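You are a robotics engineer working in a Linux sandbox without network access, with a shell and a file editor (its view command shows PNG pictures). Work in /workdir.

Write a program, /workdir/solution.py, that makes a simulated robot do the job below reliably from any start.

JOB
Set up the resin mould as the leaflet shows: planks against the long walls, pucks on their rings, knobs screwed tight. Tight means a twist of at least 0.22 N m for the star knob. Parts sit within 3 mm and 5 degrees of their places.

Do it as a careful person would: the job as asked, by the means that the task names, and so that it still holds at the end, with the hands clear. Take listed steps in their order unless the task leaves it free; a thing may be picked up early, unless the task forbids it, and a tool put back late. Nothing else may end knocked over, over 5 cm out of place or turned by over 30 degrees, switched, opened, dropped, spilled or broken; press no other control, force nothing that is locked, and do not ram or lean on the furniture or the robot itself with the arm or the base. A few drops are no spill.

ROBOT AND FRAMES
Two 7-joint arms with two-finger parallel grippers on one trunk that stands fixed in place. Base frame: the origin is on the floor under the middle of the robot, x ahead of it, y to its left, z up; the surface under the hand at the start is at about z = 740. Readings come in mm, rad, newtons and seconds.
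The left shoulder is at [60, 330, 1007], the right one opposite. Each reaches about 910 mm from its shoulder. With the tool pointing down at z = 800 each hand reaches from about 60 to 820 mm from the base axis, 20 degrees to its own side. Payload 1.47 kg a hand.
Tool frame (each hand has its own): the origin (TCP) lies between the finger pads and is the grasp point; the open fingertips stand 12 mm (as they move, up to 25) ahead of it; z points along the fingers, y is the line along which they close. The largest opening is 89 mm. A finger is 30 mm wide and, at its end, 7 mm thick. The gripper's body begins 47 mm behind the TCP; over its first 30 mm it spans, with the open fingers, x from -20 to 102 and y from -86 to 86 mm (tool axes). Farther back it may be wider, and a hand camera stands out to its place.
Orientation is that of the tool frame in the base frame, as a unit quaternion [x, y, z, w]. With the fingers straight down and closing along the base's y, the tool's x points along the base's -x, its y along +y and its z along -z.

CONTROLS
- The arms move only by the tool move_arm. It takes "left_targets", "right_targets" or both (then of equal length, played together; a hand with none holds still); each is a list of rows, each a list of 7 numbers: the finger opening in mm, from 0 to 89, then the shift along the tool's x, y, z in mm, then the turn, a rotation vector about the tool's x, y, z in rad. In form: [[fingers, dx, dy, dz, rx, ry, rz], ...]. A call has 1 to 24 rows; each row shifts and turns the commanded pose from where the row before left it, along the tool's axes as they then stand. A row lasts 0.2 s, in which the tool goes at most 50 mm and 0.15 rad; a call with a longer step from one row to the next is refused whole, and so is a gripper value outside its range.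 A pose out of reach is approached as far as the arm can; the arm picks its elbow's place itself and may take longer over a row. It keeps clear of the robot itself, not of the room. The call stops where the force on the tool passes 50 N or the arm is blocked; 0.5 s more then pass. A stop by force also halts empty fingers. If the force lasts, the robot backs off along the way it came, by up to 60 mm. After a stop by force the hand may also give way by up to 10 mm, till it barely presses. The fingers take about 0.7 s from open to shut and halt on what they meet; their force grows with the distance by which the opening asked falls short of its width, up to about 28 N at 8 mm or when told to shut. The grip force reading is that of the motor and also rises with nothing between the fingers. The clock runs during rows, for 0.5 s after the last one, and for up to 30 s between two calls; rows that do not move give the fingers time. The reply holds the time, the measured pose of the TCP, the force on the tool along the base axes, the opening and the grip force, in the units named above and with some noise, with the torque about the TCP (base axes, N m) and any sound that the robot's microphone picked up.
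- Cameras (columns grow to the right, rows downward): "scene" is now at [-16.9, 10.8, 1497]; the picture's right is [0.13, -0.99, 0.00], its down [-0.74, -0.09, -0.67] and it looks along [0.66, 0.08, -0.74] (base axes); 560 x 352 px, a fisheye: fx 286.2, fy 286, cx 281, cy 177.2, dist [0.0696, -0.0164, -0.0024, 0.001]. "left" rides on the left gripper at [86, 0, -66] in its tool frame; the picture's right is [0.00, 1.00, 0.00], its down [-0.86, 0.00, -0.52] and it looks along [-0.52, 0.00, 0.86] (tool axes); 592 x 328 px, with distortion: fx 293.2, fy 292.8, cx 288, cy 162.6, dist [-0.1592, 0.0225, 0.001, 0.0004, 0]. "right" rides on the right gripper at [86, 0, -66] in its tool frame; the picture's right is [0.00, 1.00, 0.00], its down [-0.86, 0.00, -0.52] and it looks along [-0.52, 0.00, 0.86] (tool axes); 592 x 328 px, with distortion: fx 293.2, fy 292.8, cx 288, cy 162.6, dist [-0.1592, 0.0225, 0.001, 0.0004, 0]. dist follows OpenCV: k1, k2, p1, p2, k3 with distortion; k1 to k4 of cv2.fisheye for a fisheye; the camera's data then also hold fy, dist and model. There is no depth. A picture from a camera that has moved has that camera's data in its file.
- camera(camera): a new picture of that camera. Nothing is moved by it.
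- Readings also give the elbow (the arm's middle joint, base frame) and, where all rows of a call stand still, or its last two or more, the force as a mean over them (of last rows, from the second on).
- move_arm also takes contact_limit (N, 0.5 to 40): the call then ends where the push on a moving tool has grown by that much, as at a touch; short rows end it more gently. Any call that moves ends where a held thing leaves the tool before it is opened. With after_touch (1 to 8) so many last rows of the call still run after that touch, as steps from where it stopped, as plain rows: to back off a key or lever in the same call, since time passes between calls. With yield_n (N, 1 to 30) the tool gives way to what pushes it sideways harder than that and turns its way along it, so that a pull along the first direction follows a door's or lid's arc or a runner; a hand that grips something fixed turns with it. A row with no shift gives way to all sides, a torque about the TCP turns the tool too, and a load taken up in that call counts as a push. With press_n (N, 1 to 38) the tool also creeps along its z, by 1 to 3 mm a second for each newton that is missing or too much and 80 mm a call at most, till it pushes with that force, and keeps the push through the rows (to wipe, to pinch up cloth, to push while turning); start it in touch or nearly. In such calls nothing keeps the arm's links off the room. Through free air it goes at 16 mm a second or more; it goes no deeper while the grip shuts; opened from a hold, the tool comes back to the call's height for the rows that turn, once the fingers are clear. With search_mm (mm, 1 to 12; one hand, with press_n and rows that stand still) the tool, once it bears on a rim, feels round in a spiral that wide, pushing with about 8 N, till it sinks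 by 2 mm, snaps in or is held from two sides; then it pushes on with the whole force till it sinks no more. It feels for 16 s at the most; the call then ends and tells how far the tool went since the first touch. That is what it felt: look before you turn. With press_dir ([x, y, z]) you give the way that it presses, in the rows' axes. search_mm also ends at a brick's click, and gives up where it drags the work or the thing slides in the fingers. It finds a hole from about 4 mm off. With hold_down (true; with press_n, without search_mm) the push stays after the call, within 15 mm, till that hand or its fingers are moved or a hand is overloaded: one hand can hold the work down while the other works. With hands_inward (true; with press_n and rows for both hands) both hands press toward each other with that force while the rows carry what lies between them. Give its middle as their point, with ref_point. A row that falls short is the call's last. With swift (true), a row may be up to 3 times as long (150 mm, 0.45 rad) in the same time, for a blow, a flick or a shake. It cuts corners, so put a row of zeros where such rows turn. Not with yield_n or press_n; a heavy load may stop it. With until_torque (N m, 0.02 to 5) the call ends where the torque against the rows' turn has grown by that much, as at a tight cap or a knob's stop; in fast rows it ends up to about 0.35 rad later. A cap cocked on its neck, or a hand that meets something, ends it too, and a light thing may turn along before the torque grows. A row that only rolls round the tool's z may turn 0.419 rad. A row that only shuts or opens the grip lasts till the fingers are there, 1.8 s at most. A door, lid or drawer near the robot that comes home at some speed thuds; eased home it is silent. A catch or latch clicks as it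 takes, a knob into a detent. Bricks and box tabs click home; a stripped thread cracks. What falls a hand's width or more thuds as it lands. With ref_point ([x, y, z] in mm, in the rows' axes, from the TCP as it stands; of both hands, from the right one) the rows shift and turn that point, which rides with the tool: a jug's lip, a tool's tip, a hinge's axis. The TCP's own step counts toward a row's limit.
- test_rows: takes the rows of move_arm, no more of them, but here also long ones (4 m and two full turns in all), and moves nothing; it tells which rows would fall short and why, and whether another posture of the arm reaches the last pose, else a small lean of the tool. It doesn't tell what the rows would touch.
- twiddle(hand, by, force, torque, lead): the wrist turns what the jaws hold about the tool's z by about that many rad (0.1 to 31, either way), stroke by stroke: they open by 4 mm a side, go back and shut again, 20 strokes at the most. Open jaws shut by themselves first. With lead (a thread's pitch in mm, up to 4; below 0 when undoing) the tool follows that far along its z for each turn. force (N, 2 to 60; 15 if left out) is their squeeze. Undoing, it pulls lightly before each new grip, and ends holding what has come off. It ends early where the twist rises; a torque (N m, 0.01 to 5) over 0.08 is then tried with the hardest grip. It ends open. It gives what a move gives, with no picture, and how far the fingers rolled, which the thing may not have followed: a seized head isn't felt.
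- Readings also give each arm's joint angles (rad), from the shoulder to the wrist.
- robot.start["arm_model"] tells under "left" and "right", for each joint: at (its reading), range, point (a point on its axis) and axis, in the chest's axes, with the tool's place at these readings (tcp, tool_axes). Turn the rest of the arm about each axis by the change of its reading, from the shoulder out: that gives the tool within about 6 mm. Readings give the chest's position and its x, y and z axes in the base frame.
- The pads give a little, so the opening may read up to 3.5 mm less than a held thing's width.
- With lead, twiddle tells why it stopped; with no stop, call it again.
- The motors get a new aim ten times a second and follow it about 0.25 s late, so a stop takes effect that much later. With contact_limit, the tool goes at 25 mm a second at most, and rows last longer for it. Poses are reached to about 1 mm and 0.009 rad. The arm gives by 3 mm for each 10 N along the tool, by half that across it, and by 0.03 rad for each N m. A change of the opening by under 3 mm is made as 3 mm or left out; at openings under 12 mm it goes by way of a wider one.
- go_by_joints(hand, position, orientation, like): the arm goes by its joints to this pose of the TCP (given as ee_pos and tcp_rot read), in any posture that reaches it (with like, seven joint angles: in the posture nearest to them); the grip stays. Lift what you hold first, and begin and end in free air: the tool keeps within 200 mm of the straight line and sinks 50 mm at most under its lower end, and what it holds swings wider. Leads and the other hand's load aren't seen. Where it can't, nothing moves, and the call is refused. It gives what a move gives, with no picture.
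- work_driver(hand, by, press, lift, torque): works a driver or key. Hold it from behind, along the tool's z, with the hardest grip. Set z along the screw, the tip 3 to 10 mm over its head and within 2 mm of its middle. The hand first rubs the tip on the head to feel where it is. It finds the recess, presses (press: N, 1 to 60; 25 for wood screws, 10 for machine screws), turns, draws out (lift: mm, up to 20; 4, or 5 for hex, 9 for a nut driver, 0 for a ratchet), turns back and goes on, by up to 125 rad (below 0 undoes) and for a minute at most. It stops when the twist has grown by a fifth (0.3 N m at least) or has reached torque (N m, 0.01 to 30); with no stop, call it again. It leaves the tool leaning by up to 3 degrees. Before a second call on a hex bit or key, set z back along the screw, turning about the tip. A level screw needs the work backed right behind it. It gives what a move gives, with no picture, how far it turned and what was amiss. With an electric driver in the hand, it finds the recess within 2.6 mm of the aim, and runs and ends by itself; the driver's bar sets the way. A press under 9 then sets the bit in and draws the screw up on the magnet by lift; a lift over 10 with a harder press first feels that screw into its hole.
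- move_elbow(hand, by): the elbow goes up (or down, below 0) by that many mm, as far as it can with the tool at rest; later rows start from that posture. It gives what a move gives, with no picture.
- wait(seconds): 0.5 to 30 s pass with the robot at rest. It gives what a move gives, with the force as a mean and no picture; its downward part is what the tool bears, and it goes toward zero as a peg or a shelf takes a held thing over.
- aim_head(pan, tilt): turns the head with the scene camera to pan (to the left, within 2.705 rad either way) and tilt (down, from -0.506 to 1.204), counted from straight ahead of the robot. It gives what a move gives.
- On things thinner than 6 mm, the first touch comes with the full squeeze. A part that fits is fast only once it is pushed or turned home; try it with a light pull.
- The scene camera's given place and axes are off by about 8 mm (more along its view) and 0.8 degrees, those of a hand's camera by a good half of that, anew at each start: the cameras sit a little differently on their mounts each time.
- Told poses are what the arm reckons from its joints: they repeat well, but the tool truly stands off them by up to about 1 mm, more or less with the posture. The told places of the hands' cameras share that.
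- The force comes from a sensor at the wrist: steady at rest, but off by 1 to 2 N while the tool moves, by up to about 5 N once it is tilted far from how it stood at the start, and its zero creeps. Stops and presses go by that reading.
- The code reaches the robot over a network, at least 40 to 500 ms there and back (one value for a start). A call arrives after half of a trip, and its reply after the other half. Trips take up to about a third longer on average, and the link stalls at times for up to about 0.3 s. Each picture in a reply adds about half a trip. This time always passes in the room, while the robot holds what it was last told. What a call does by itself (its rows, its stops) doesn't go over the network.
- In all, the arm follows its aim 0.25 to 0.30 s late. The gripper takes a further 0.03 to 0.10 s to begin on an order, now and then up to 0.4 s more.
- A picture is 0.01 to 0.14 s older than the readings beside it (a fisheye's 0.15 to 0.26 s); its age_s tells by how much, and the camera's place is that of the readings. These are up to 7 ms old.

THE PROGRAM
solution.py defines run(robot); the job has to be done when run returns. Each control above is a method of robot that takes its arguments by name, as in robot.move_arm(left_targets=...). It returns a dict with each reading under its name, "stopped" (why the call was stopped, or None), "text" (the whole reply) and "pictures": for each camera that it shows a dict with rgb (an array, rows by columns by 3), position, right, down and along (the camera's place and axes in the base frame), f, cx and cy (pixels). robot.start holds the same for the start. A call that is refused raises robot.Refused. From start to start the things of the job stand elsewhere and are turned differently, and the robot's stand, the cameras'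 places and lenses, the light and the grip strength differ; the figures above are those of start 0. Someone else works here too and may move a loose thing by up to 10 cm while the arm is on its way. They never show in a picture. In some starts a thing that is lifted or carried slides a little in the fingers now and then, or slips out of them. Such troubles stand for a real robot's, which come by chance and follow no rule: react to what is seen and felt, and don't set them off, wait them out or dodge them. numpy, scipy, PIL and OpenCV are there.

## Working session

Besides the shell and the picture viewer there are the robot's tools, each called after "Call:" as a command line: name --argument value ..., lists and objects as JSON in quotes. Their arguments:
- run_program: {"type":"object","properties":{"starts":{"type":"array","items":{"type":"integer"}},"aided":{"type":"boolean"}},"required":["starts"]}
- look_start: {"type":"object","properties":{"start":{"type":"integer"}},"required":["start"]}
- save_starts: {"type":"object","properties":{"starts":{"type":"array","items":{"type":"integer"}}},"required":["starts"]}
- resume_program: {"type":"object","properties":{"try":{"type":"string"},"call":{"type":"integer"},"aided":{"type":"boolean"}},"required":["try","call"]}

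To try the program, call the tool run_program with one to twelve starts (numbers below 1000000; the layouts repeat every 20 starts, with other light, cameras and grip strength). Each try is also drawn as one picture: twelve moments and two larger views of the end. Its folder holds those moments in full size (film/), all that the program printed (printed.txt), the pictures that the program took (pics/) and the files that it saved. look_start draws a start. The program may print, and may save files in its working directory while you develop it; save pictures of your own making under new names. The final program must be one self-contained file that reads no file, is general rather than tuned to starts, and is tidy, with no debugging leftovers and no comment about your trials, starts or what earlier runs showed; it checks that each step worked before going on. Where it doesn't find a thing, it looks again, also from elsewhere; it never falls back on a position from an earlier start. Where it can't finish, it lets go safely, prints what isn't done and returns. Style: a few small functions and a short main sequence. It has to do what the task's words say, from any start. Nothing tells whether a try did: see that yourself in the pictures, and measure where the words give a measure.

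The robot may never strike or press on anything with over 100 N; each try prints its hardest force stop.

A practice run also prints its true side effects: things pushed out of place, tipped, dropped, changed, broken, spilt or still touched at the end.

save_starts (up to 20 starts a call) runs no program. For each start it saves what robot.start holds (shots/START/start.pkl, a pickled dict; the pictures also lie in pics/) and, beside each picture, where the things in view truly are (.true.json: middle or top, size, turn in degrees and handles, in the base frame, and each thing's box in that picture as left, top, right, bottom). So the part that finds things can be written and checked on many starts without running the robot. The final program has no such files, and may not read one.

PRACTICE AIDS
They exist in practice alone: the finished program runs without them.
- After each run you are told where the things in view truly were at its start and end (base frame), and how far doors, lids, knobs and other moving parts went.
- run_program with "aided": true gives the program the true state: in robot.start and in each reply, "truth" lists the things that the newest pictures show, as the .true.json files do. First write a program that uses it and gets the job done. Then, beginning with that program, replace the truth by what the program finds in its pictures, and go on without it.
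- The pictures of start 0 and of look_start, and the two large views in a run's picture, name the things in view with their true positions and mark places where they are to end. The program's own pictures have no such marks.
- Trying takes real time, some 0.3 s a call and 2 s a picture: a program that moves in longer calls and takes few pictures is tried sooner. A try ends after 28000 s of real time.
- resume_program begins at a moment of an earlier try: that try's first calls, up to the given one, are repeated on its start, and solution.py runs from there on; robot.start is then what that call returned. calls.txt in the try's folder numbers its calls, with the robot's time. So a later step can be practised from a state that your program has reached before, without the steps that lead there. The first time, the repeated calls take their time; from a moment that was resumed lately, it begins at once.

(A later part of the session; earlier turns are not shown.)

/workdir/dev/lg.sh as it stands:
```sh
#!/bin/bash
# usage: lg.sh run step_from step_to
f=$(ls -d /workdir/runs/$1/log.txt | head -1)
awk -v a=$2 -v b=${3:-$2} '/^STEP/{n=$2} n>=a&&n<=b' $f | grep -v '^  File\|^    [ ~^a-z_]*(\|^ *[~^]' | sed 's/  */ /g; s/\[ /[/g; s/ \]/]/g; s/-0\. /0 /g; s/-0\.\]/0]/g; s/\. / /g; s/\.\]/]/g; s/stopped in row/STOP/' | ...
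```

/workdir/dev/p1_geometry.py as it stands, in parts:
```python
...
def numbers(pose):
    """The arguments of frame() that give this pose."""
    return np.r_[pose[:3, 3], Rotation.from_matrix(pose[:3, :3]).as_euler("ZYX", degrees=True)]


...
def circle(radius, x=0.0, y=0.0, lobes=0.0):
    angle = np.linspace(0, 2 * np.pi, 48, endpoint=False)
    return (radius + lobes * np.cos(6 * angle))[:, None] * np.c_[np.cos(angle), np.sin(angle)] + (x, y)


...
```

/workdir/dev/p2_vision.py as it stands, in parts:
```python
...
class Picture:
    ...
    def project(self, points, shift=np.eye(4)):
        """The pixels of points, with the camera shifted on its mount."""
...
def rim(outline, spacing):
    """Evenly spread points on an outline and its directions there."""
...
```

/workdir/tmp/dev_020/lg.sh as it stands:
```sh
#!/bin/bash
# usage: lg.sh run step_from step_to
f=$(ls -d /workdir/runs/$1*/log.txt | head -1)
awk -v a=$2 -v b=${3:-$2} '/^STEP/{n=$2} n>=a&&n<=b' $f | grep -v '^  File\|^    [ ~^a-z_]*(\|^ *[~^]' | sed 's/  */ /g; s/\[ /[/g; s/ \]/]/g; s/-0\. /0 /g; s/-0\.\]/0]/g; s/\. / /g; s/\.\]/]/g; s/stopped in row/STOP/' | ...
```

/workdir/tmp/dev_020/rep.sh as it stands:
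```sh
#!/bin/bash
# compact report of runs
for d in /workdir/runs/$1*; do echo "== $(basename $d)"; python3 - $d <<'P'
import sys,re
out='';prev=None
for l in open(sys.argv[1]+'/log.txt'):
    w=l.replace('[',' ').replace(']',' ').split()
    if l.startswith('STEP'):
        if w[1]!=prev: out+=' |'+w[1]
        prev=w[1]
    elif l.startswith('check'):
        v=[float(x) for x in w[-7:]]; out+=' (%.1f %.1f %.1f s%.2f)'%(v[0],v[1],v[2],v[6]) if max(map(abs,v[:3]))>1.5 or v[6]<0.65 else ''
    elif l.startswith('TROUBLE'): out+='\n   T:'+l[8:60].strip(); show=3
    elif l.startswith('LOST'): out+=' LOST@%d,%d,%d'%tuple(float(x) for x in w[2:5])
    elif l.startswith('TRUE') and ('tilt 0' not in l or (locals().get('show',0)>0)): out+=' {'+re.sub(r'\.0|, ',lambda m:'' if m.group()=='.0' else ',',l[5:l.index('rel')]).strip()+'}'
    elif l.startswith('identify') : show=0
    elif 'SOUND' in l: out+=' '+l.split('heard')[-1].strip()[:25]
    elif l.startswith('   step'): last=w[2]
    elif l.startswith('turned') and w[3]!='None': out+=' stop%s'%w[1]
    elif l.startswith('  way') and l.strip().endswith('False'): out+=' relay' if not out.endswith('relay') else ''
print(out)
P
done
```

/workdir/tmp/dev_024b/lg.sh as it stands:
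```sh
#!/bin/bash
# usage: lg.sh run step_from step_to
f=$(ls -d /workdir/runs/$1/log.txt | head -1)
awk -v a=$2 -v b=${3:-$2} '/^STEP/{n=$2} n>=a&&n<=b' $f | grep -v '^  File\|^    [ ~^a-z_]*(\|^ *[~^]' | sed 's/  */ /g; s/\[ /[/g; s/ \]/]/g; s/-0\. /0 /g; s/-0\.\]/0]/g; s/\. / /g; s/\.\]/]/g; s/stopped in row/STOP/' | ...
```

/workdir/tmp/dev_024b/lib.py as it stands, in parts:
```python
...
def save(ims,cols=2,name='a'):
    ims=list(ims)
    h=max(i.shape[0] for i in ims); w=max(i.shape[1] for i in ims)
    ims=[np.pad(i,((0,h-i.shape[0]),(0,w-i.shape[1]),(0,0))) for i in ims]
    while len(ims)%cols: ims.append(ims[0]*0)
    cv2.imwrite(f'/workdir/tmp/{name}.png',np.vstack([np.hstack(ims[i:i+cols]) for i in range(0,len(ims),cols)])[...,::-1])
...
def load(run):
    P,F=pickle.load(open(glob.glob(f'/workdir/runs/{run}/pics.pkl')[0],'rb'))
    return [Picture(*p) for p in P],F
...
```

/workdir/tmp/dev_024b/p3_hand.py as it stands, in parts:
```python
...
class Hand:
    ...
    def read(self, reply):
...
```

Call:
run_program --starts '[50,51,52,53,54,55,56,57,58,59]' --aided true

```text
start 50: the program ran to its end; ended at 3114 s after 1201 calls; force stops 0; side effects: none; picture: runs/026_start50/film.png
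truly, at the start (base frame, mm): long mould wall middle [542.0, 162.0, 761.0], turned -6.0 degrees; short mould wall middle [583.0, -417.0, 761.0], turned -15.0 degrees; clamp bar middle [499.0, -254.0, 747.0], turned 1.0 degrees; long mould wall middle [508.0, 220.0, 761.0], turned 0.0 degrees; short mould wall middle [382.0, -470.0, 761.0], turned 95.0 degrees; clamp bar middle [486.0, -321.0, 747.0], turned -4.0 degrees; pale oak plank middle [586.0, 281.0, 750.0], turned 5.0 degrees; dark oak plank middle [638.0, 376.0, 750.0], turned -2.0 degrees; bow tie middle [551.0, -501.0, 748.0], turned 109.0 degrees; pressure puck middle [360.0, 169.0, 748.0], turned -88.0 degrees; pressure puck middle [356.0, 81.0, 748.0], turned 54.0 degrees; pressure puck middle [335.0, 10.0, 748.0], turned 98.0 degrees; pressure puck middle [341.0, -44.0, 748.0], turned 11.0 degrees; star knob middle [311.0, -110.0, 750.0], turned 132.0 degrees; star knob middle [362.0, -183.0, 750.0], turned -78.0 degrees; star knob middle [311.0, -259.0, 750.0], turned 98.0 degrees
truly, at the end (base frame, mm): long mould wall middle [616.0, -51.0, 773.0], turned 84.0 degrees; short mould wall middle [554.0, 83.0, 773.0], turned -6.0 degrees; clamp bar middle [533.0, -110.0, 802.0], turned -6.0 degrees; long mould wall middle [464.0, -35.0, 773.0], turned -96.0 degrees; short mould wall middle [527.0, -168.0, 773.0], turned 174.0 degrees; clamp bar middle [547.0, 25.0, 802.0], turned -6.0 degrees; pale oak plank middle [497.0, -38.0, 768.0], turned -96.0 degrees; dark oak plank middle [584.0, -47.0, 768.0], turned 84.0 degrees; bow tie middle [540.0, -42.0, 778.0], turned 85.0 degrees; pressure puck middle [482.0, -105.0, 786.0], turned 13.0 degrees; pressure puck middle [496.0, 31.0, 786.0],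 turned 49.0 degrees; star knob middle [543.0, -3.0, 774.0], turned 138.0 degrees; star knob middle [652.0, 14.0, 819.0], turned 154.0 degrees; star knob middle [637.0, -121.0, 819.0], turned -146.0 degrees; star knob middle [542.0, -132.0, 774.0], turned -159.0 degrees
1 staged drop of the long wall
2 staged drop of the long wall
4 staged drop of the short wall
6 staged drop of the pale plank
8 staged drop of the puck
9 staged drop of the puck
9 the puck is not in the fingers as it should be
14 staged drop of the star knob
14 no star knob is in sight
15 staged drop of the star knob
15 the tipped star knob is not where it was seen
16 the star knob is not where it was seen
16 the star knob is not where it was seen
16 the star knob is not where it was seen
16 the star knob is not where it was seen
16 the star knob is not where it was seen
16 the star knob is not where it was seen
16 the star knob is not where it was seen
Stopped: the star knob is not where it was seen. Not done: star knob, star knob, tightening the star knobs.
calls 1201 time 3112.9

start 51: the program ran to its end; ended at 3206 s after 1385 calls; force stops 0; side effects: none; picture: runs/026_start51/film.png
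truly, at the start (base frame, mm): long mould wall middle [642.0, 162.0, 761.0], turned -6.0 degrees; short mould wall middle [693.0, -458.0, 761.0], turned 63.0 degrees; clamp bar middle [641.0, -254.0, 747.0], turned -2.0 degrees; long mould wall middle [621.0, 215.0, 761.0], turned -7.0 degrees; short mould wall middle [556.0, -538.0, 761.0], turned -93.0 degrees; clamp bar middle [653.0, -339.0, 747.0], turned 3.0 degrees; pale oak plank middle [607.0, 306.0, 750.0], turned 3.0 degrees; dark oak plank middle [699.0, 426.0, 750.0], turned 174.0 degrees; bow tie middle [488.0, -470.0, 748.0], turned -132.0 degrees; pressure puck middle [443.0, 141.0, 748.0], turned -99.0 degrees; pressure puck middle [464.0, 85.0, 748.0], turned -99.0 degrees; pressure puck middle [454.0, -2.0, 748.0], turned -87.0 degrees; pressure puck middle [460.0, -107.0, 748.0], turned -96.0 degrees; star knob middle [470.0, -185.0, 750.0], turned -88.0 degrees; star knob middle [407.0, -174.0, 750.0], turned -172.0 degrees; star knob middle [419.0, -271.0, 750.0], turned -76.0 degrees
truly, at the end (base frame, mm): long mould wall middle [716.0, -51.0, 773.0], turned 84.0 degrees; short mould wall middle [628.0, -169.0, 773.0], turned -6.0 degrees; clamp bar middle [634.0, -110.0, 802.0], turned -6.0 degrees; long mould wall middle [564.0, -36.0, 773.0], turned -96.0 degrees; short mould wall middle [654.0, 82.0, 773.0], turned -6.0 degrees; clamp bar middle [648.0, 25.0, 802.0], turned -6.0 degrees; pale oak plank middle [597.0, -38.0, 768.0], turned -96.0 degrees; dark oak plank middle [684.0, -47.0, 768.0], turned 84.0 degrees; bow tie middle [642.0, -42.0, 778.0], turned -96.0 degrees; pressure puck middle [697.0, 19.0, 786.0], turned -154.0 degrees; pressure puck middle [597.0, 30.0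, 786.0], turned -58.0 degrees; star knob middle [509.0, 188.0, 750.0], turned -122.0 degrees; star knob middle [543.0, 35.0, 820.0], turned 34.0 degrees; star knob middle [752.0, 14.0, 819.0], turned -146.0 degrees; star knob middle [738.0, -122.0, 819.0], turned -46.0 degrees
12 the fingers met something on their way to the clamp bar
12 staged drop of the clamp bar
13 staged drop of the clamp bar
13 the fingers missed the clamp bar
15 staged drop of the star knob
16 staged drop of the star knob
16 no star knob is in sight
17 no star knob is in sight
17 the star knob is not where it was seen
17 the tipped star knob is not where it was seen
17 the star knob is not where it was seen
17 the tipped star knob is not where it was seen
17 no star knob is in sight
17 no star knob is in sight
Stopped: no star knob is in sight. Not done: star knob, tightening the star knobs.
calls 1385 time 3205.5

start 52: the program ran to its end; ended at 755 s after 366 calls; force stops 0; side effects: none; picture: runs/026_start52/film.png
truly, at the start (base frame, mm): long mould wall middle [492.0, 62.0, 761.0], turned -6.0 degrees; short mould wall middle [445.0, -486.0, 761.0], turned -13.0 degrees; clamp bar middle [482.0, -358.0, 747.0], turned -2.0 degrees; long mould wall middle [602.0, 107.0, 761.0], turned 0.0 degrees; short mould wall middle [308.0, -561.0, 761.0], turned 12.0 degrees; clamp bar middle [494.0, -426.0, 747.0], turned -1.0 degrees; pale oak plank middle [469.0, 183.0, 750.0], turned 175.0 degrees; dark oak plank middle [442.0, 330.0, 750.0], turned -36.0 degrees; bow tie middle [577.0, -586.0, 748.0], turned -30.0 degrees; pressure puck middle [316.0, 98.0, 748.0], turned 104.0 degrees; pressure puck middle [309.0, 8.0, 748.0], turned -110.0 degrees;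 pressure puck middle [314.0, -54.0, 748.0], turned -76.0 degrees; pressure puck middle [271.0, -111.0, 748.0], turned -105.0 degrees; star knob middle [298.0, -215.0, 750.0], turned -125.0 degrees; star knob middle [262.0, -287.0, 750.0], turned -87.0 degrees; star knob middle [304.0, -396.0, 750.0], turned -30.0 degrees
truly, at the end (base frame, mm): long mould wall middle [540.0, 9.0, 773.0], turned 36.0 degrees; short mould wall middle [598.0, 144.0, 773.0], turned -54.0 degrees; clamp bar middle [482.0, -358.0, 747.0], turned -2.0 degrees; long mould wall middle [340.0, -195.0, 761.0], turned -96.0 degrees; short mould wall middle [308.0, -561.0, 761.0], turned 12.0 degrees; clamp bar middle [494.0, -426.0, 747.0], turned -1.0 degrees; pale oak plank middle [540.0, 283.0, 750.0], turned -165.0 degrees; dark oak plank middle [447.0, 365.0, 750.0], turned -12.0 degrees; bow tie middle [577.0, -586.0, 748.0], turned -30.0 degrees; pressure puck middle [313.0, 105.0, 748.0], turned 112.0 degrees; pressure puck middle [283.0, 50.0, 748.0], turned -39.0 degrees; pressure puck middle [289.0, -21.0, 748.0], turned 1.0 degrees; pressure puck middle [271.0, -111.0, 748.0], turned -105.0 degrees; star knob middle [298.0, -215.0, 750.0], turned -125.0 degrees; star knob middle [262.0, -287.0, 750.0], turned -87.0 degrees; star knob middle [304.0, -396.0, 750.0], turned -30.0 degrees
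4 the part doesn't go home
4 the part doesn't go home
4 the base is not where it was
4 the base is not where it was
4 the base is not where it was
4 the base is not where it was
4 the base is not where it was
Stopped: the base is not where it was. Not done: short wall, dark plank, pale plank, bow tie, puck, puck, puck, puck, clamp bar, clamp bar, star knob, star knob, star knob, star knob, tightening the star knobs.
calls 366 time 754.9

start 53: the program ran to its end; ended at 2549 s after 1132 calls; force stops 0; side effects: none; picture: runs/026_start53/film.png
truly, at the start (base frame, mm): long mould wall middle [694.0, 158.0, 761.0], turned 2.0 degrees; short mould wall middle [643.0, -421.0, 761.0], turned 22.0 degrees; clamp bar middle [576.0, -255.0, 747.0], turned -5.0 degrees; long mould wall middle [571.0, 211.0, 761.0], turned 3.0 degrees; short mould wall middle [473.0, -524.0, 761.0], turned -59.0 degrees; clamp bar middle [622.0, -318.0, 747.0], turned 180.0 degrees; pale oak plank middle [604.0, 279.0, 750.0], turned -6.0 degrees; dark oak plank middle [583.0, 367.0, 750.0], turned 177.0 degrees; bow tie middle [367.0, -455.0, 748.0], turned 61.0 degrees; pressure puck middle [410.0, 155.0, 748.0], turned -54.0 degrees; pressure puck middle [422.0, -54.0, 748.0], turned -74.0 degrees; pressure puck middle [419.0, 37.0, 748.0], turned -140.0 degrees; pressure puck middle [370.0, -45.0, 748.0], turned 0.0 degrees; star knob middle [407.0, -118.0, 750.0], turned -76.0 degrees; star knob middle [383.0, -181.0, 750.0], turned -65.0 degrees; star knob middle [402.0, -256.0, 750.0], turned -95.0 degrees
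truly, at the end (base frame, mm): long mould wall middle [514.0, -38.0, 773.0], turned -96.0 degrees; short mould wall middle [603.0, 80.0, 773.0], turned -6.0 degrees; clamp bar middle [583.0, -112.0, 802.0], turned -5.0 degrees; long mould wall middle [666.0, -52.0, 773.0], turned 84.0 degrees; short mould wall middle [578.0, -170.0, 773.0], turned -6.0 degrees; clamp bar middle [597.0, 23.0, 802.0], turned 175.0 degrees; pale oak plank middle [546.0, -41.0, 768.0], turned -96.0 degrees; dark oak plank middle [634.0, -49.0, 768.0], turned 84.0 degrees; bow tie middle [591.0, -45.0, 778.0], turned 85.0 degrees; pressure puck middle [531.0, -107.0, 786.0], turned -33.0 degrees; pressure puck middle [632.0, -117.0, 786.0], turned -106.0 degrees; pressure puck middle [646.0, 19.0, 786.0], turned -24.0 degrees; pressure puck middle [546.0, 27.0, 786.0], turned -57.0 degrees; star knob middle [688.0, -122.0, 819.0], turned 74.0 degrees; star knob middle [701.0, 13.0, 819.0], turned 154.0 degrees; star knob middle [492.0, 33.0, 820.0], turned -146.0 degrees
5 staged drop of the dark plank
6 staged drop of the pale plank
8 staged drop of the puck
10 staged drop of the puck
11 staged drop of the puck
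14 staged drop of the star knob
14 no star knob is in sight
17 no star knob is in sight
17 no star knob is in sight
17 no star knob is in sight
17 no way to take the star knob to its place
17 no way to take the star knob to its place
17 no way to take the star knob to its place
17 no way to take the star knob to its place
Stopped: no way to take the star knob to its place. Not done: star knob, tightening the star knobs.
calls 1132 time 2548.8

start 54: the program ran to its end; ended at 541 s after 243 calls; force stops 0; side effects: none; picture: runs/026_start54/film.png
truly, at the start (base frame, mm): long mould wall middle [542.0, 212.0, 761.0], turned -6.0 degrees; short mould wall middle [536.0, -326.0, 761.0], turned 3.0 degrees; clamp bar middle [540.0, -213.0, 747.0], turned 0.0 degrees; long mould wall middle [537.0, 279.0, 761.0], turned -11.0 degrees; short mould wall middle [404.0, -396.0, 761.0], turned 174.0 degrees; clamp bar middle [515.0, -272.0, 747.0], turned -6.0 degrees; pale oak plank middle [607.0, 357.0, 750.0], turned 0.0 degrees; dark oak plank middle [600.0, 482.0, 750.0], turned 12.0 degrees; bow tie middle [717.0, -394.0, 748.0], turned 70.0 degrees; pressure puck middle [354.0, 248.0, 748.0], turned -72.0 degrees; pressure puck middle [359.0, 168.0, 748.0], turned 47.0 degrees; pressure puck middle [322.0, 43.0, 748.0], turned -17.0 degrees; pressure puck middle [374.0, 65.0, 748.0], turned 6.0 degrees; star knob middle [363.0, -15.0, 750.0], turned -106.0 degrees; star knob middle [354.0, -130.0, 750.0], turned 122.0 degrees; star knob middle [360.0, -70.0, 750.0], turned -179.0 degrees
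truly, at the end (base frame, mm): long mould wall middle [617.0, -2.0, 773.0], turned 84.0 degrees; short mould wall middle [555.0, 131.0, 773.0], turned 174.0 degrees; clamp bar middle [540.0, -213.0, 747.0], turned 0.0 degrees; long mould wall middle [465.0, 14.0, 773.0], turned -96.0 degrees; short mould wall middle [529.0, -119.0, 773.0], turned 174.0 degrees; clamp bar middle [515.0, -272.0, 747.0], turned -6.0 degrees; pale oak plank middle [607.0, 356.0, 750.0], turned 0.0 degrees; dark oak plank middle [589.0, 345.0, 770.0], turned 38.0 degrees; bow tie middle [717.0, -394.0, 748.0], turned 70.0 degrees; pressure puck middle [354.0, 248.0, 748.0], turned -72.0 degrees; pressure puck middle [359.0, 168.0, 748.0], turned 47.0 degrees; pressure puck middle [322.0, 43.0, 748.0], turned -17.0 degrees; pressure puck middle [374.0, 65.0, 748.0], turned 6.0 degrees; star knob middle [363.0, -15.0, 750.0], turned -106.0 degrees; star knob middle [354.0, -130.0, 750.0], turned 122.0 degrees; star knob middle [360.0, -70.0, 750.0], turned -179.0 degrees
5 staged drop of the dark plank
5 the dark plank is not where it was seen
5 no way to take the dark plank to its place
5 no way to take the dark plank to its place
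5 no way to take the dark plank to its place
5 no way to take the dark plank to its place
5 no way to take the dark plank to its place
Stopped: no way to take the dark plank to its place. Not done: dark plank, pale plank, bow tie, puck, puck, puck, puck, clamp bar, clamp bar, star knob, star knob, star knob, star knob, tightening the star knobs.
calls 243 time 540.2

start 55: the program ran to its end; ended at 2302 s after 1133 calls; force stops 0; side effects: none; picture: runs/026_start55/film.png
truly, at the start (base frame, mm): long mould wall middle [692.0, 212.0, 761.0], turned -6.0 degrees; short mould wall middle [676.0, -318.0, 761.0], turned 4.0 degrees; clamp bar middle [623.0, -194.0, 747.0], turned -1.0 degrees; long mould wall middle [691.0, 268.0, 761.0], turned -3.0 degrees; short mould wall middle [637.0, -480.0, 761.0], turned -108.0 degrees; clamp bar middle [709.0, -265.0, 747.0], turned -6.0 degrees; pale oak plank middle [655.0, 336.0, 750.0], turned 5.0 degrees; dark oak plank middle [637.0, 487.0, 750.0], turned -34.0 degrees; bow tie middle [521.0, -371.0, 748.0], turned -2.0 degrees; pressure puck middle [506.0, 214.0, 748.0], turned -13.0 degrees; pressure puck middle [490.0, 133.0, 748.0], turned -95.0 degrees; pressure puck middle [494.0, 54.0, 748.0], turned 23.0 degrees; pressure puck middle [487.0, -7.0, 748.0], turned -113.0 degrees; star knob middle [513.0, -83.0, 750.0], turned -113.0 degrees; star knob middle [448.0, -68.0, 750.0], turned 134.0 degrees; star knob middle [457.0, -190.0, 750.0], turned -57.0 degrees
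truly, at the end (base frame, mm): long mould wall middle [761.0, -1.0, 773.0], turned 84.0 degrees; short mould wall middle [672.0, -118.0, 773.0], turned -6.0 degrees; clamp bar middle [679.0, -60.0, 802.0], turned -6.0 degrees; long mould wall middle [609.0, 16.0, 773.0], turned -96.0 degrees; short mould wall middle [698.0, 133.0, 773.0], turned 174.0 degrees; clamp bar middle [693.0, 74.0, 802.0], turned -6.0 degrees; pale oak plank middle [643.0, 11.0, 768.0], turned -96.0 degrees; dark oak plank middle [729.0, 3.0, 768.0], turned 84.0 degrees; bow tie middle [686.0, 7.0, 778.0], turned 84.0 degrees; pressure puck middle [742.0, 69.0, 786.0], turned -86.0 degrees; pressure puck middle [642.0, 80.0, 786.0], turned -87.0 degrees; pressure puck middle [727.0, -66.0, 786.0], turned -65.0 degrees; pressure puck middle [629.0, -55.0, 786.0], turned -164.0 degrees; star knob middle [510.0, -17.0, 750.0], turned 33.0 degrees; star knob middle [796.0, 64.0, 819.0], turned 94.0 degrees; star knob middle [504.0, 19.0, 756.0], turned -132.0 degrees
1 the long wall doesn't sit in its place
12 staged drop of the clamp bar
15 staged drop of the star knob
15 the star knob doesn't go in
16 staged drop of the star knob
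16 no star knob is in sight
16 the fingers met something on their way to the star knob
16 the fingers missed the star knob
16 the tipped star knob is not where it was seen
16 the star knob is not where it was seen
16 no star knob is in sight
Stopped: no star knob is in sight. Not done: star knob, star knob, tightening the star knobs.
calls 1133 time 2302.2

start 56: the program ran to its end; ended at 822 s after 390 calls; force stops 0; side effects: none; picture: runs/026_start56/film.png
truly, at the start (base frame, mm): long mould wall middle [642.0, 112.0, 761.0], turned -6.0 degrees; short mould wall middle [601.0, -410.0, 761.0], turned -7.0 degrees; clamp bar middle [616.0, -294.0, 747.0], turned 0.0 degrees; long mould wall middle [638.0, 164.0, 761.0], turned -5.0 degrees; short mould wall middle [649.0, -530.0, 761.0], turned 154.0 degrees; clamp bar middle [631.0, -358.0, 747.0], turned 3.0 degrees; pale oak plank middle [574.0, 236.0, 750.0], turned -1.0 degrees; dark oak plank middle [695.0, 377.0, 750.0], turned 161.0 degrees; bow tie middle [477.0, -463.0, 748.0], turned -38.0 degrees; pressure puck middle [468.0, 74.0, 748.0], turned -127.0 degrees; pressure puck middle [468.0, -10.0, 748.0], turned -101.0 degrees; pressure puck middle [407.0, -34.0, 748.0], turned 79.0 degrees; pressure puck middle [429.0, -91.0, 748.0], turned 81.0 degrees; star knob middle [462.0, -156.0, 750.0], turned -92.0 degrees; star knob middle [450.0, -218.0, 750.0], turned 48.0 degrees; star knob middle [460.0, -350.0, 750.0], turned -50.0 degrees
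truly, at the end (base frame, mm): long mould wall middle [565.0, -86.0, 773.0], turned -96.0 degrees; short mould wall middle [629.0, -219.0, 773.0], turned -6.0 degrees; clamp bar middle [616.0, -294.0, 747.0], turned 0.0 degrees; long mould wall middle [717.0, -101.0, 773.0], turned 84.0 degrees; short mould wall middle [655.0, 32.0, 773.0], turned 174.0 degrees; clamp bar middle [631.0, -358.0, 747.0], turned 3.0 degrees; pale oak plank middle [597.0, -89.0, 768.0], turned -96.0 degrees; dark oak plank middle [685.0, -98.0, 768.0], turned 84.0 degrees; bow tie middle [642.0, -94.0, 778.0], turned -96.0 degrees; pressure puck middle [468.0, 74.0, 748.0], turned -127.0 degrees; pressure puck middle [468.0, -10.0, 748.0], turned -101.0 degrees; pressure puck middle [638.0, -159.0, 772.0], turned 96.0 degrees; pressure puck middle [698.0, -31.0, 786.0], turned -127.0 degrees; star knob middle [462.0, -156.0, 750.0], turned -92.0 degrees; star knob middle [450.0, -218.0, 750.0], turned 48.0 degrees; star knob middle [460.0, -350.0, 750.0], turned -50.0 degrees
8 staged drop of the puck
9 staged drop of the puck
9 no way to take the puck to its place
9 no way to take the puck to its place
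9 no way to take the puck to its place
9 no way to take the puck to its place
9 no way to take the puck to its place
9 no way to take the puck to its place
Stopped: no way to take the puck to its place. Not done: puck, puck, puck, clamp bar, clamp bar, star knob, star knob, star knob, star knob, tightening the star knobs.
calls 390 time 822.1

start 57: the program ran to its end; ended at 3035 s after 1211 calls; force stops 0; side effects: mould knob on the floor; picture: runs/026_start57/film.png
truly, at the start (base frame, mm): long mould wall middle [596.0, 105.0, 761.0], turned 3.0 degrees; short mould wall middle [599.0, -465.0, 761.0], turned 16.0 degrees; clamp bar middle [586.0, -312.0, 747.0], turned 1.0 degrees; long mould wall middle [579.0, 151.0, 761.0], turned 0.0 degrees; short mould wall middle [464.0, -571.0, 761.0], turned -159.0 degrees; clamp bar middle [559.0, -398.0, 747.0], turned -6.0 degrees; pale oak plank middle [562.0, 233.0, 750.0], turned -6.0 degrees; dark oak plank middle [541.0, 377.0, 750.0], turned -19.0 degrees; bow tie middle [442.0, -480.0, 748.0], turned -52.0 degrees; pressure puck middle [399.0, 100.0, 748.0], turned -77.0 degrees; pressure puck middle [419.0, -26.0, 748.0], turned -109.0 degrees; pressure puck middle [378.0, 43.0, 748.0], turned -60.0 degrees; pressure puck middle [383.0, -98.0, 748.0], turned 74.0 degrees; star knob middle [391.0, -174.0, 750.0], turned -84.0 degrees; star knob middle [370.0, -229.0, 750.0], turned -96.0 degrees; star knob middle [382.0, -296.0, 750.0], turned -107.0 degrees
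truly, at the end (base frame, mm): long mould wall middle [667.0, -103.0, 773.0], turned 84.0 degrees; short mould wall middle [579.0, -221.0, 773.0], turned -6.0 degrees; clamp bar middle [585.0, -164.0, 802.0], turned -6.0 degrees; long mould wall middle [516.0, -88.0, 773.0], turned -96.0 degrees; short mould wall middle [605.0, 30.0, 773.0], turned 174.0 degrees; clamp bar middle [599.0, -28.0, 802.0], turned -6.0 degrees; pale oak plank middle [548.0, -91.0, 768.0], turned -96.0 degrees; dark oak plank middle [635.0, -101.0, 768.0], turned 84.0 degrees; bow tie middle [592.0, -96.0, 778.0], turned -96.0 degrees; pressure puck middle [535.0, -159.0, 786.0], turned -141.0 degrees; pressure puck middle [648.0, -34.0, 786.0], turned -152.0 degrees; star knob middle [494.0, -17.0, 820.0], turned 75.0 degrees; star knob middle [689.0, -174.0, 819.0], turned -167.0 degrees; star knob middle [703.0, -39.0, 819.0], turned 94.0 degrees
12 staged drop of the clamp bar
12 the fingers met something on their way to the clamp bar
12 the fingers met something on their way to the clamp bar
12 the fingers met something on their way to the clamp bar
12 the fingers met something on their way to the clamp bar
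13 staged drop of the clamp bar
17 staged drop of the star knob
17 no star knob is in sight
17 no star knob is in sight
17 no star knob is in sight
17 no star knob is in sight
17 no star knob is in sight
17 no star knob is in sight
Stopped: no star knob is in sight. Not done: star knob, tightening the star knobs.
calls 1211 time 3034.4

start 58: the program ran to its end; ended at 2680 s after 1009 calls; force stops 0; side effects: none; picture: runs/026_start58/film.png
truly, at the start (base frame, mm): long mould wall middle [492.0, 212.0, 761.0], turned -6.0 degrees; short mould wall middle [483.0, -336.0, 761.0], turned 16.0 degrees; clamp bar middle [499.0, -205.0, 747.0], turned -3.0 degrees; long mould wall middle [484.0, 253.0, 761.0], turned 0.0 degrees; short mould wall middle [534.0, -453.0, 761.0], turned -69.0 degrees; clamp bar middle [500.0, -279.0, 747.0], turned -1.0 degrees; pale oak plank middle [442.0, 351.0, 750.0], turned -3.0 degrees; dark oak plank middle [554.0, 458.0, 750.0], turned -15.0 degrees; bow tie middle [351.0, -423.0, 748.0], turned 69.0 degrees; pressure puck middle [291.0, 171.0, 748.0], turned -36.0 degrees; pressure puck middle [314.0, 115.0, 748.0], turned 76.0 degrees; pressure puck middle [307.0, 65.0, 748.0], turned -81.0 degrees; pressure puck middle [310.0, 6.0, 748.0], turned -75.0 degrees; star knob middle [314.0, -51.0, 750.0], turned -82.0 degrees; star knob middle [282.0, -126.0, 750.0], turned -75.0 degrees; star knob middle [314.0, -202.0, 750.0], turned -54.0 degrees
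truly, at the end (base frame, mm): long mould wall middle [566.0, -3.0, 773.0], turned 84.0 degrees; short mould wall middle [503.0, 131.0, 773.0], turned -6.0 degrees; clamp bar middle [484.0, -63.0, 802.0], turned -6.0 degrees; long mould wall middle [414.0, 13.0, 773.0], turned -96.0 degrees; short mould wall middle [478.0, -120.0, 773.0], turned -6.0 degrees; clamp bar middle [498.0, 73.0, 802.0], turned 174.0 degrees; pale oak plank middle [446.0, 10.0, 768.0], turned -96.0 degrees; dark oak plank middle [534.0, 1.0, 768.0], turned 84.0 degrees; bow tie middle [491.0, 5.0, 778.0], turned 84.0 degrees; pressure puck middle [447.0, 79.0, 786.0], turned -108.0 degrees; pressure puck middle [533.0, -66.0, 786.0], turned 7.0 degrees; pressure puck middle [547.0, 68.0, 786.0], turned -177.0 degrees; pressure puck middle [433.0, -57.0, 786.0], turned -16.0 degrees; star knob middle [601.0, 62.0, 819.0], turned 94.0 degrees; star knob middle [588.0, -73.0, 819.0], turned 134.0 degrees; star knob middle [383.0, 19.0, 768.0], turned 20.0 degrees
8 staged drop of the puck
11 staged drop of the puck
12 staged drop of the clamp bar
16 staged drop of the star knob
16 the tipped star knob is not where it was seen
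17 the tipped star knob is not where it was seen
17 the star knob is not where it was seen
17 the tipped star knob is not where it was seen
17 the star knob is not where it was seen
17 the tipped star knob is not where it was seen
17 the tipped star knob is not where it was seen
17 the tipped star knob is not where it was seen
Stopped: the tipped star knob is not where it was seen. Not done: star knob, tightening the star knobs.
calls 1009 time 2679.6

start 59: the program ran to its end; ended at 916 s after 442 calls; force stops 0; side effects: none; picture: runs/026_start59/film.png
truly, at the start (base frame, mm): long mould wall middle [592.0, 62.0, 761.0], turned -6.0 degrees; short mould wall middle [614.0, -497.0, 761.0], turned -6.0 degrees; clamp bar middle [570.0, -352.0, 747.0], turned -6.0 degrees; long mould wall middle [597.0, 112.0, 761.0], turned -6.0 degrees; short mould wall middle [430.0, -534.0, 761.0], turned -27.0 degrees; clamp bar middle [619.0, -435.0, 747.0], turned 179.0 degrees; pale oak plank middle [604.0, 179.0, 750.0], turned -6.0 degrees; dark oak plank middle [636.0, 288.0, 750.0], turned -10.0 degrees; bow tie middle [454.0, -431.0, 748.0], turned 179.0 degrees; pressure puck middle [409.0, 69.0, 748.0], turned -70.0 degrees; pressure puck middle [404.0, 2.0, 748.0], turned 153.0 degrees; pressure puck middle [385.0, -85.0, 748.0], turned 57.0 degrees; pressure puck middle [376.0, -142.0, 748.0], turned -107.0 degrees; star knob middle [421.0, -209.0, 750.0], turned -91.0 degrees; star knob middle [405.0, -269.0, 750.0], turned 111.0 degrees; star knob middle [369.0, -352.0, 750.0], turned -49.0 degrees
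truly, at the end (base frame, mm): long mould wall middle [666.0, -155.0, 773.0], turned 84.0 degrees; short mould wall middle [577.0, -273.0, 773.0], turned -6.0 degrees; clamp bar middle [570.0, -352.0, 747.0], turned -6.0 degrees; long mould wall middle [514.0, -139.0, 773.0], turned -96.0 degrees; short mould wall middle [602.0, -21.0, 773.0], turned -6.0 degrees; clamp bar middle [619.0, -435.0, 747.0], turned 179.0 degrees; pale oak plank middle [546.0, -143.0, 768.0], turned -96.0 degrees; dark oak plank middle [634.0, -152.0, 768.0], turned 84.0 degrees; bow tie middle [589.0, -147.0, 778.0], turned -96.0 degrees; pressure puck middle [578.0, -171.0, 772.0], turned -96.0 degrees; pressure puck middle [646.0, -85.0, 786.0], turned -27.0 degrees; pressure puck middle [385.0, -85.0, 748.0], turned 57.0 degrees; pressure puck middle [376.0, -142.0, 748.0], turned -107.0 degrees; star knob middle [421.0, -209.0, 750.0], turned -91.0 degrees; star knob middle [405.0, -269.0, 750.0], turned 111.0 degrees; star knob middle [369.0, -352.0, 750.0], turned -49.0 degrees
5 the dark plank is not in the fingers as it should be
8 staged drop of the puck
9 staged drop of the puck
9 no way to take the puck to its place
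9 no way to take the puck to its place
9 no way to take the puck to its place
9 no way to take the puck to its place
9 no way to take the puck to its place
9 no way to take the puck to its place
Stopped: no way to take the puck to its place. Not done: puck, puck, puck, clamp bar, clamp bar, star knob, star knob, star knob, star knob, tightening the star knobs.
calls 442 time 916.4
```

```bash
cd /workdir; dev/rep.sh 026_start52 | uniq | cut -c1-330; dev/lg.sh 026_start52 4 | grep -v refine | head -90
```

```text
== 026_start52
 |1 (0.6 -0.1 1.6 s1.00) |2 |3 (0.1 0.0 1.9 s0.74) |4 <search>
   T:the part doesn't go home <recover> <put_aside> {long mould wall [346,-143,761] -95 tilt 0}
   T:the part doesn't go home <recover> <put_aside> {long mould wall [540,9,773] 36 tilt 0} {short mould wall [598,144,773] -54 tilt 0} {long mould wall [476,99,779] 175 tilt 0} {pale oak plank [540,283,750] -165 tilt 0} {dark oak plank [447,365,750] -12 tilt 0} {pressure puck [313,105,748] 112 tilt 0} {pressure puck [283,50,748
   T:the base is not where it was <recover> <put_aside> {long mould wall [341,-199,761] -95 tilt 0}
   T:the base is not where it was <recover> <put_aside>
   T:the base is not where it was <recover> <put_aside> {long mould wall [340,-195,761] -96 tilt 0}
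   T:the base is not where it was <put_aside>
STEP 4 short wall [0 -126] call 140 base [489.2 -144.8 -5.7]
 141 r 11 [-111.1 -388.2 260 -29.3 0 0] err [1.1 0.9 0.7 0.3 -0.1 0] F [-1.2 -0.6 0.4] T [8 -19 0] w 17.9 
TRUE short mould wall [502.0, -18.0, 773.0] -6.0 tilt 0 rel [0 127 33]
DO search
 144 l 23 [-98.4 70.8 215.4 -124.5 0 0] err [0.6 0.9 1.1 -0.1 -0.1 0] F [0.2 0.2 0.3] T [-2 3 -1] w 18.5 
 148 l 25 [-8.4 209.6 215.4 55.5 0 0] err [0.1 0.2 1.3 -0.1 0.1 0] F [0.2 -0.2 0.3] T [2 2 1] w 18.5 
 way right cost 3.3 grasp [8 0 46.9 0 0 0] goal [0 -126 12 0 0 0] slack 61 43 24.0 True
 151 l 13 [-214.6 646.7 260 40.7 0 0] err [-1.2 -1.6 -1 0.3 -0.3 0.1] F [0.2 -0.2 0.3] T [3 2 0] w 18.5 
 152 r 11 [-36.6 14.5 168.7 -93.7 -10.8 5.1] err [-0.2 -2.5 -0.3 -0.3 -0.1 -0.2] F [-1.1 -0.4 0.3] T [6 -17 3] w 24.1 
 155 r 2 [-86.5 16.9 168.7 -93.7 -10.8 5.1] err [0.8 0.7 -0.8 0 0 0.2] F [-0.9 -0.4 0.5] T [8 -14 4] w 24.1 
 way right cost 4.6 grasp [8 0 46.9 0 0 0] goal [0 -126 12 0 0 0] slack 59 43 24.0 True
 159 r 25 [-76.4 22.9 146.1 90 1.2 6.6] err [-0.2 0 -0.1 0.2 0.2 -0.1] F [-1.2 -0.5 0.5] T [6 -18 -1] w 24.1 
 160 r 1 [-76.4 22.9 110.3 90 1.2 6.6] err [0.9 0.9 1.2 0 -0.3 0.2] F [-0.3 -0.1 0.6] T [1 -8 0] w 24.1 
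 161 r 11 [-76.4 22.9 58 90 1.2 6.6] err [-0.8 -1.1 0 -0.3 0.3 -0.2] F [-0.7 0.1 0.7] T [-1 -14 1] w 24.1 
 162 r 1 [-77.2 21.8 58 89.8 1.5 6.4] err [2.1 0 1 0.1 -0.1 -0.9] F [1.5 -0.4 1] T [-3 -67 9] w 12.7 
 163 r 5 [-75.1 21.8 69 89.9 1.3 5.5] err [-1.9 0.5 -1.6 -0.1 0 0.8] F [-0.9 -0.4 -0.9] T [8 -16 -1] w 12.0 
 164 r 4 [-76.3 21.9 147.3 90.1 1.3 6.6] err [0.7 0 0.2 0.2 0 0.1] F [-0.8 -0.2 -1.1] T [5 -14 0] w 12.0 
 165 r 13 [6.9 -126 145 0 0.1 0] err [-0.5 -0.9 -0.1 -0.4 0.1 -0.1] F [-0.8 0.2 -0.7] T [-3 -14 1] w 12.0 
 align 34 short wall [0 -0.3 0 0 0 0.1] 0.41 
 align 34 short wall [0 -0.3 4.7 0.2 -1.8 0.2] 0.53 
 base 34 [-2.9 0.4 -0.1] 0.75 0.75 True
 168 r 2 [8.7 -125.5 111.5 0 4.1 -0.1] err [1 -0.3 0.6 0 0 0.2] F [-1 -0.4 -0.3] T [4 -20 1] w 12.0 
 169 r 6 [8.7 -125.5 99.5 0 4.1 -0.1] err [-0.3 0.6 4.4 -0.2 -0.3 0.2] F [-1.1 0 -0.7] T [0 -20 0] w 12.0 STOP 6 (right h 
 170 r 17 [8.7 -125.5 102.7 -0.2 3.8 0] err [0.4 -0.5 0.1 0 0.3 -0.1] F [-1.1 -0.7 0.4] T [4 -27 -3] w 12.0 
 171 r 2 [8.7 -125.5 99.5 0 4.1 -0.1] err [-1 0.4 1.3 0.2 0.2 -0.1] F [-0.8 -0.3 -0.6] T [4 -16 0] w 12.0 STOP 2 (right h 
 172 r 3 [11.7 -125.5 99.5 0 4.1 -0.1] err [1.2 -0.7 1.1 0.1 0.1 -0.1] F [-1.2 -0.2 -0.1] T [2 -23 0] w 12.0 
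 173 r 7 [8.1 -125.5 95 0 0.1 -0.1] err [-0.1 0.4 0.6 0.1 -0.4 0.3] F [-0.5 -0.2 0.3] T [2 -23 0] w 12.0 
 174 r 1 [6.9 -125.5 95 0 0.1 -0.1] err [0.3 0.4 0.5 -0.4 -0.4 -0.3] F [-0.7 0.3 2.4] T [0 -46 3] w 12.0 
 175 r 7 [6.9 -125.5 68 0 0.1 -0.1] err [-0.9 -0.2 19.6 0 0.1 -0.3] F [-1.3 -0.4 1.3] T [3 -27 0] w 12.0 STOP 4 (right h 
 176 r 9 [6 -125.7 87.6 -0.1 0.2 -0.5] err [1 0 0.2 0 0 0] F [-1.6 -0.2 3] T [0 -28 -1] w 12.0 
 177 r 17 [7 -125.7 87.8 -0.1 0.2 -0.5] err [-0.1 0.1 -0.1 0.1 0.1 0.1] F [-2.4 -0.8 5.7] T [4 -14 7] w 12.0 
 178 r 17 [6.9 -125.6 87.7 0.1 0.3 -0.4] err [0.1 -0.4 -0.2 -0.1 0 -0.1] F [-1.4 -1.1 2.7] T [3 -20 -2] w 12.0 
 179 r 17 [7.1 -126 87.5 -0.1 0.3 -0.5] err [0.2 -0.8 -0.3 0 0 0.1] F [-1.1 -1.1 3.3] T [6 -7 1] w 12.0 
TROUBLE the part doesn't go home
DO recover
 180 l 1 [-213.8 644.3 259 41.1 -0.3 0.1] err [-0.3 0.9 0.2 0 0 -0.1] F [0.2 -0.1 0.4] T [1 2 1] w 18.5 
 181 r 3 [7.2 -126.8 137 -0.1 0.3 -0.4] err [-0.9 1.4 -1.2 0.1 0 0] F [-0.9 -0.1 -0.8] T [2 -16 -1] w 12.0 
DO put_aside
 182 r 12 [-140.5 6.9 145 90 0.1 -0.1] err [0.7 -0.7 -0.1 0 0.1 0.4] F [-1.1 -0.2 -0.9] T [6 -16 0] w 12.0 
 183 r 4 [-140.5 6.9 68 90 0.1 -0.1] err [0.5 1.1 0.7 -0.4 0.2 -0.3] F [-0.5 -0.1 1.3] T [-22 -3 0] w 12.0 
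 184 r 10 [-140.5 6.9 44 90 0.1 -0.1] err [0.1 -0.3 1.4 0.2 -0.1 -0.3] F [-1 -0.4 0.7] T [-14 -12 0] w 12.0 STOP 10 (right 
 185 r 1 [-140.4 6.7 45.4 90.2 0.1 -0.4] err [0 -0.1 0.1 0 -0.5 0] F [-1.2 0 0.7] T [1 -18 -2] w 18.5 
 186 r 5 [-140.5 6.9 145 90 0.1 -0.1] err [0.1 0.6 0.4 0.2 -0.1 0.1] F [-0.7 -0.5 0.3] T [7 -11 0] w 18.5 
 187 r 16 [-107.6 -388.7 260 -29.2 0 0] err [-0.7 -0.4 2.2 -0.5 -0.1 0.1] F [-0.4 -0.6 0.4] T [6 -6 -2] w 18.5 
TRUE long mould wall [346.0, -143.0, 761.0] -95.0 tilt 0 rel [-140 -13 21]
 base 35 [-0.6 -0.6 0.4] 0.66 0.66 True
STEP 4 short wall [0 -126] call 189 base [485.6 -144.6 -5.4]
 way right cost 4.2 grasp [8 0 46.9 0 0 0] goal [0 -126 12 0 0 0] slack 32 43 24.0 True
 192 r 16 [-189.3 10 143.9 89.6 0 0] err [-3.8 0.1 -2.4 0.4 0.3 0.2] F [-0.6 -0.3 0.9] T [4 -8 1] w 24.4 [0.4 -0.4 0.4 2.7 0.2 0.9 -0.9]
 195 r 2 [-139.3 9.6 143.9 89.6 0 0] err [1 0.1 -0.2 -0.2 0.2 -0.1] F [-0.2 -0.5 1] T [8 -5 0] w 24.4 
 way right cost 2.9 grasp [8 0 46.9 0 0 0] goal [0 -126 12 0 0 0] slack 32 43 24.0 True
 198 r 1 [-139.5 10.6 143.9 89.8 0 0] err [-0.2 0 0.6 0.1 -0.2 -0.2] F [-1 -0.4 0.6] T [6 -16 1] w 24.4 
 199 r 2 [-139.5 10.6 99.2 89.8 0 0] err [-0.5 0.1 -0.5 0.1 -0.1 0.4] F [-0.8 -0.3 0.6] T [5 -12 0] w 24.4 
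 200 r 11 [-139.5 10.6 46.9 89.8 0 0] err [0.7 -0.2 0.6 -0.4 -0.1 -0.1] F [-0.9 -0.2 0.7] T [4 -14 1] w 24.4 
 201 r 1 [-138.8 10.4 47.5 89.5 -0.1 -0.1] err [-0.1 0.1 0.2 0.1 -0.2 0] F [-0.8 -0.1 1] T [-12 -15 0] w 12.0 
 202 r 5 [-139.5 10.5 144.7 89.8 -0.2 0] err [-0.1 1.3 0.2 0.1 0.4 -0.3] F [-0.8 -0.3 -0.3] T [8 -15 0] w 12.0 
 203 r 12 [7.9 -126 144.7 0 -0.2 0] err [0.6 -0.2 -2 0.2 0.1 0] F [-0.8 -0.3 -0.9] T [6 -16 -1] w 12.0 
 align 39 short wall [0 -0.3 0.1 0.2 0 0.1] 0.61 
 align 39 short wall [0 -0.3 3.7 0.2 -0.7 0.2] 0.59 
 base 39 [0.3 0.6 -0.4] 0.71 0.71 True
 206 r 2 [9.6 -125.6 111.1 -0.2 3.8 -0.1] err [0.5 -0.2 0.2 -0.3 -0.2 -0.2] F [-0.7 -0.2 -0.9] T [3 -15 0] w 12.0 
 207 r 5 [9.6 -125.6 99.1 -0.2 3.8 -0.1] err [0.1 -0.3 6.8 -0.2 0.4 0.2] F [-0.7 -0.9 -1] T [13 -15 -1] w 12.0 STOP 5 (right h 
 208 r 17 [9.6 -125.6 104.7 -0.4 4.1 0.1] err [-0.5 -0.3 0.7 0.3 0 -0.1] F [-0.5 -0.5 0.2] T [2 -22 -1] w 12.0 
 209 r 3 [9.6 -125.6 99.1 -0.2 3.8 -0.1] err [0 0.1 4.1 0.3 0 0.2] F [-0.9 -0.7 -0.8] T [10 -18 -1] w 12.0 STOP 3 (right h 
 210 r 17 [9.6 -125.6 102 0.1 3.8 0] err [-0.6 0.2 0.1 0 -0.1 0] F [-0.6 -0.5 -0.6] T [8 -14 -2] w 12.0 
 211 r 2 [9.6 -125.6 99.1 -0.2 3.8 -0.1] err [0.1 0.5 1 -0.3 -0.2 0.2] F [-1.2 -0.7 0.8] T [8 -25 0] w 12.0 
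 212 r 3 [12.6 -125.6 99.1 -0.2 3.8 -0.1] err [0.6 -0.1 0.5 0.1 -0.1 0.1] F [-1.5 -0.2 2.9] T [2 -43 -1] w 12.0 
 213 r 7 [9.1 -125.6 94.6 -0.2 -0.2 -0.1] err [-0.8 -0.3 -0.1 0.1 0.3 -0.2] F [-1 -0.3 1.9] T [3 -29 1] w 12.0 
 214 r 1 [7.9 -125.6 94.6 -0.2 -0.2 -0.1] err [0.2 0 -0.6 -0.1 -0.1 -0.1] F [-1.2 -0.3 0.7] T [9 -25 1] w 12.0 
 215 r 7 [7.9 -125.6 67.6 -0.2 -0.2 -0.1] err [0.1 0 21.2 -0.1 -0.2 -0.1] F [-1.8 -0.4 1.4] T [5 -37 1] w 12.0 STOP 4 (right h 
 216 r 9 [8 -125.6 88.8 -0.3 -0.5 -0.2] err [0.4 0 -0.3 -0.1 0 0] F [-1.5 -0.1 3.1] T [-1 -40 -1] w 12.0 
 217 r 17 [8.4 -125.6 88.5 -0.4 -0.5 -0.2] err [-0.5 0 -0.2 0.1 0.2 0] F [-1.3 -0.2 4.1] T [1 -2 6] w 12.0 
 218 r 17 [7.9 -125.5 88.3 -0.3 -0.2 -0.2] err [0.7 -0.5 -0.2 0 0 -0.1] F [-1.6 -1.3 4.6] T [2 -19 3] w 12.0 
 219 r 17 [8.5 -126.1 88.1 -0.3 -0.2 -0.3] err [-0.7 -0.4 -0.3 0 0 0] F [-1.1 -0.8 3.3] T [6 -4 3] w 12.0 
TROUBLE the part doesn't go home
DO recover
 220 l 1 [-214.1 645.1 259.2 41.1 -0.3 0] err [-0.6 -0.1 -0.2 0 0 0] F [-0.1 -0.4 0.5] T [8 -2 1] w 18.5 
 221 r 3 [7.9 -126.5 137 -0.3 -0.2 -0.3] err [-0.3 0.5 -1.7 0 0 0.1] F [-0.6 -0.2 -0.8] T [3 -14 0] w 12.0 
DO put_aside
 222 r 10 [-12.1 240.4 144.6 -0.2 -0.2 -0.1] err [0.5 -0.1 0.3 0.1 0.1 -0.5] F [-1.5 -2.8 -0.7] T [-6 -4 28] w 12.0 
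 223 r 4 [-12.1 240.4 67.6 -0.2 -0.2 -0.1] err [0.9 -0.5 0.7 0.6 0.7 0.1] F [-0.9 -4 1.6] T [-5 14 45] w 12.3 
 224 r 10 [-12.1 240.4 43.6 -0.2 -0.2 -0.1] err [0.9 -0.4 20 0.8 0.2 0.1] F [-1.5 -4.1 1.5] T [-5 -17 43] w 12.0 STOP 4 (right h 
 225 r 1 [-11.2 240 63.6 0.7 0 0] err [-0.2 0.5 0 0.3 0 0] F [-1.1 -0.4 0.4] T [6 -18 0] w 18.5 
 226 r 5 [-12.1 240.4 144.6 -0.2 -0.2 -0.1] err [-1 -0.1 0.1 -1.5 -0.5 0.2] F [-1.1 -0.6 0.3] T [9 -17 0] w 18.5 
 227 r 17 [-107.1 -388.8 260 -29.2 0 0] err [-0.7 -0.6 -1.4 0 0.3 0] F [-1.1 0 0.2] T [2 -18 -1] w 18.5 
TRUE long mould wall [540.0, 9.0, 773.0] 36.0 tilt 0 rel [38 158 33]
TRUE short mould wall [598.0, 144.0, 773.0] -54.0 tilt 0 rel [82 298 33]
TRUE long mould wall [476.0, 99.0, 779.0] 175.0 tilt 0 rel [-35 241 39]
TRUE pale oak plank [540.0, 283.0, 750.0] -165.0 tilt 0 rel [10 430 10]
TRUE dark oak plank [447.0, 365.0, 750.0] -12.0 tilt 0 rel [-90 503 10]
```

```bash
cd /workdir; cat > tmp/t.py <<'E'
exec(open('dev/lib.py').read())
run='026_start52'
P,F=load(run)
S=pickle.load(open(f'runs/{run}/states.pkl','rb'))
for k in S: print(k,[(n,numbers(p)[[0,1,3]].round()) for n,p in S[k][5] if 'wall' in n])
sc=[i for i,p in enumerate(P) if p.hand is None]; print(sc)
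table=S[1][1]
ims=[]
for i in sc[:2]:
    im=cv2.resize(P[i].data['rgb'],None,fx=1.4,fy=1.4,interpolation=cv2.INTER_CUBIC)
    pts=rim(table,10)[0]
    for u in P[i].project(np.c_[pts,np.full(len(pts),740)])*1.4: cv2.circle(im,(int(u[0]),int(u[1])),1,(255,255,0),-1)
    ims.append(im)
save(ims)
E
python3 tmp/t.py
```

```text
1 [('long wall', array([ 606.,  108., -179.])), ('long wall', array([489.,  63.,  -4.])), ('short wall', array([ 447., -486.,  166.]))]
2 [('long wall', array([601., 108.,  -0.])), ('short wall', array([ 447., -486.,  166.]))]
3 [('short wall', array([ 447., -486.,  166.]))]
4 [('short wall', array([ 347., -126.,   84.]))]
[0, 13, 14, 19, 24, 29, 35, 36, 40, 41, 47, 48, 52, 53, 57, 58, 62, 63, 67]
```

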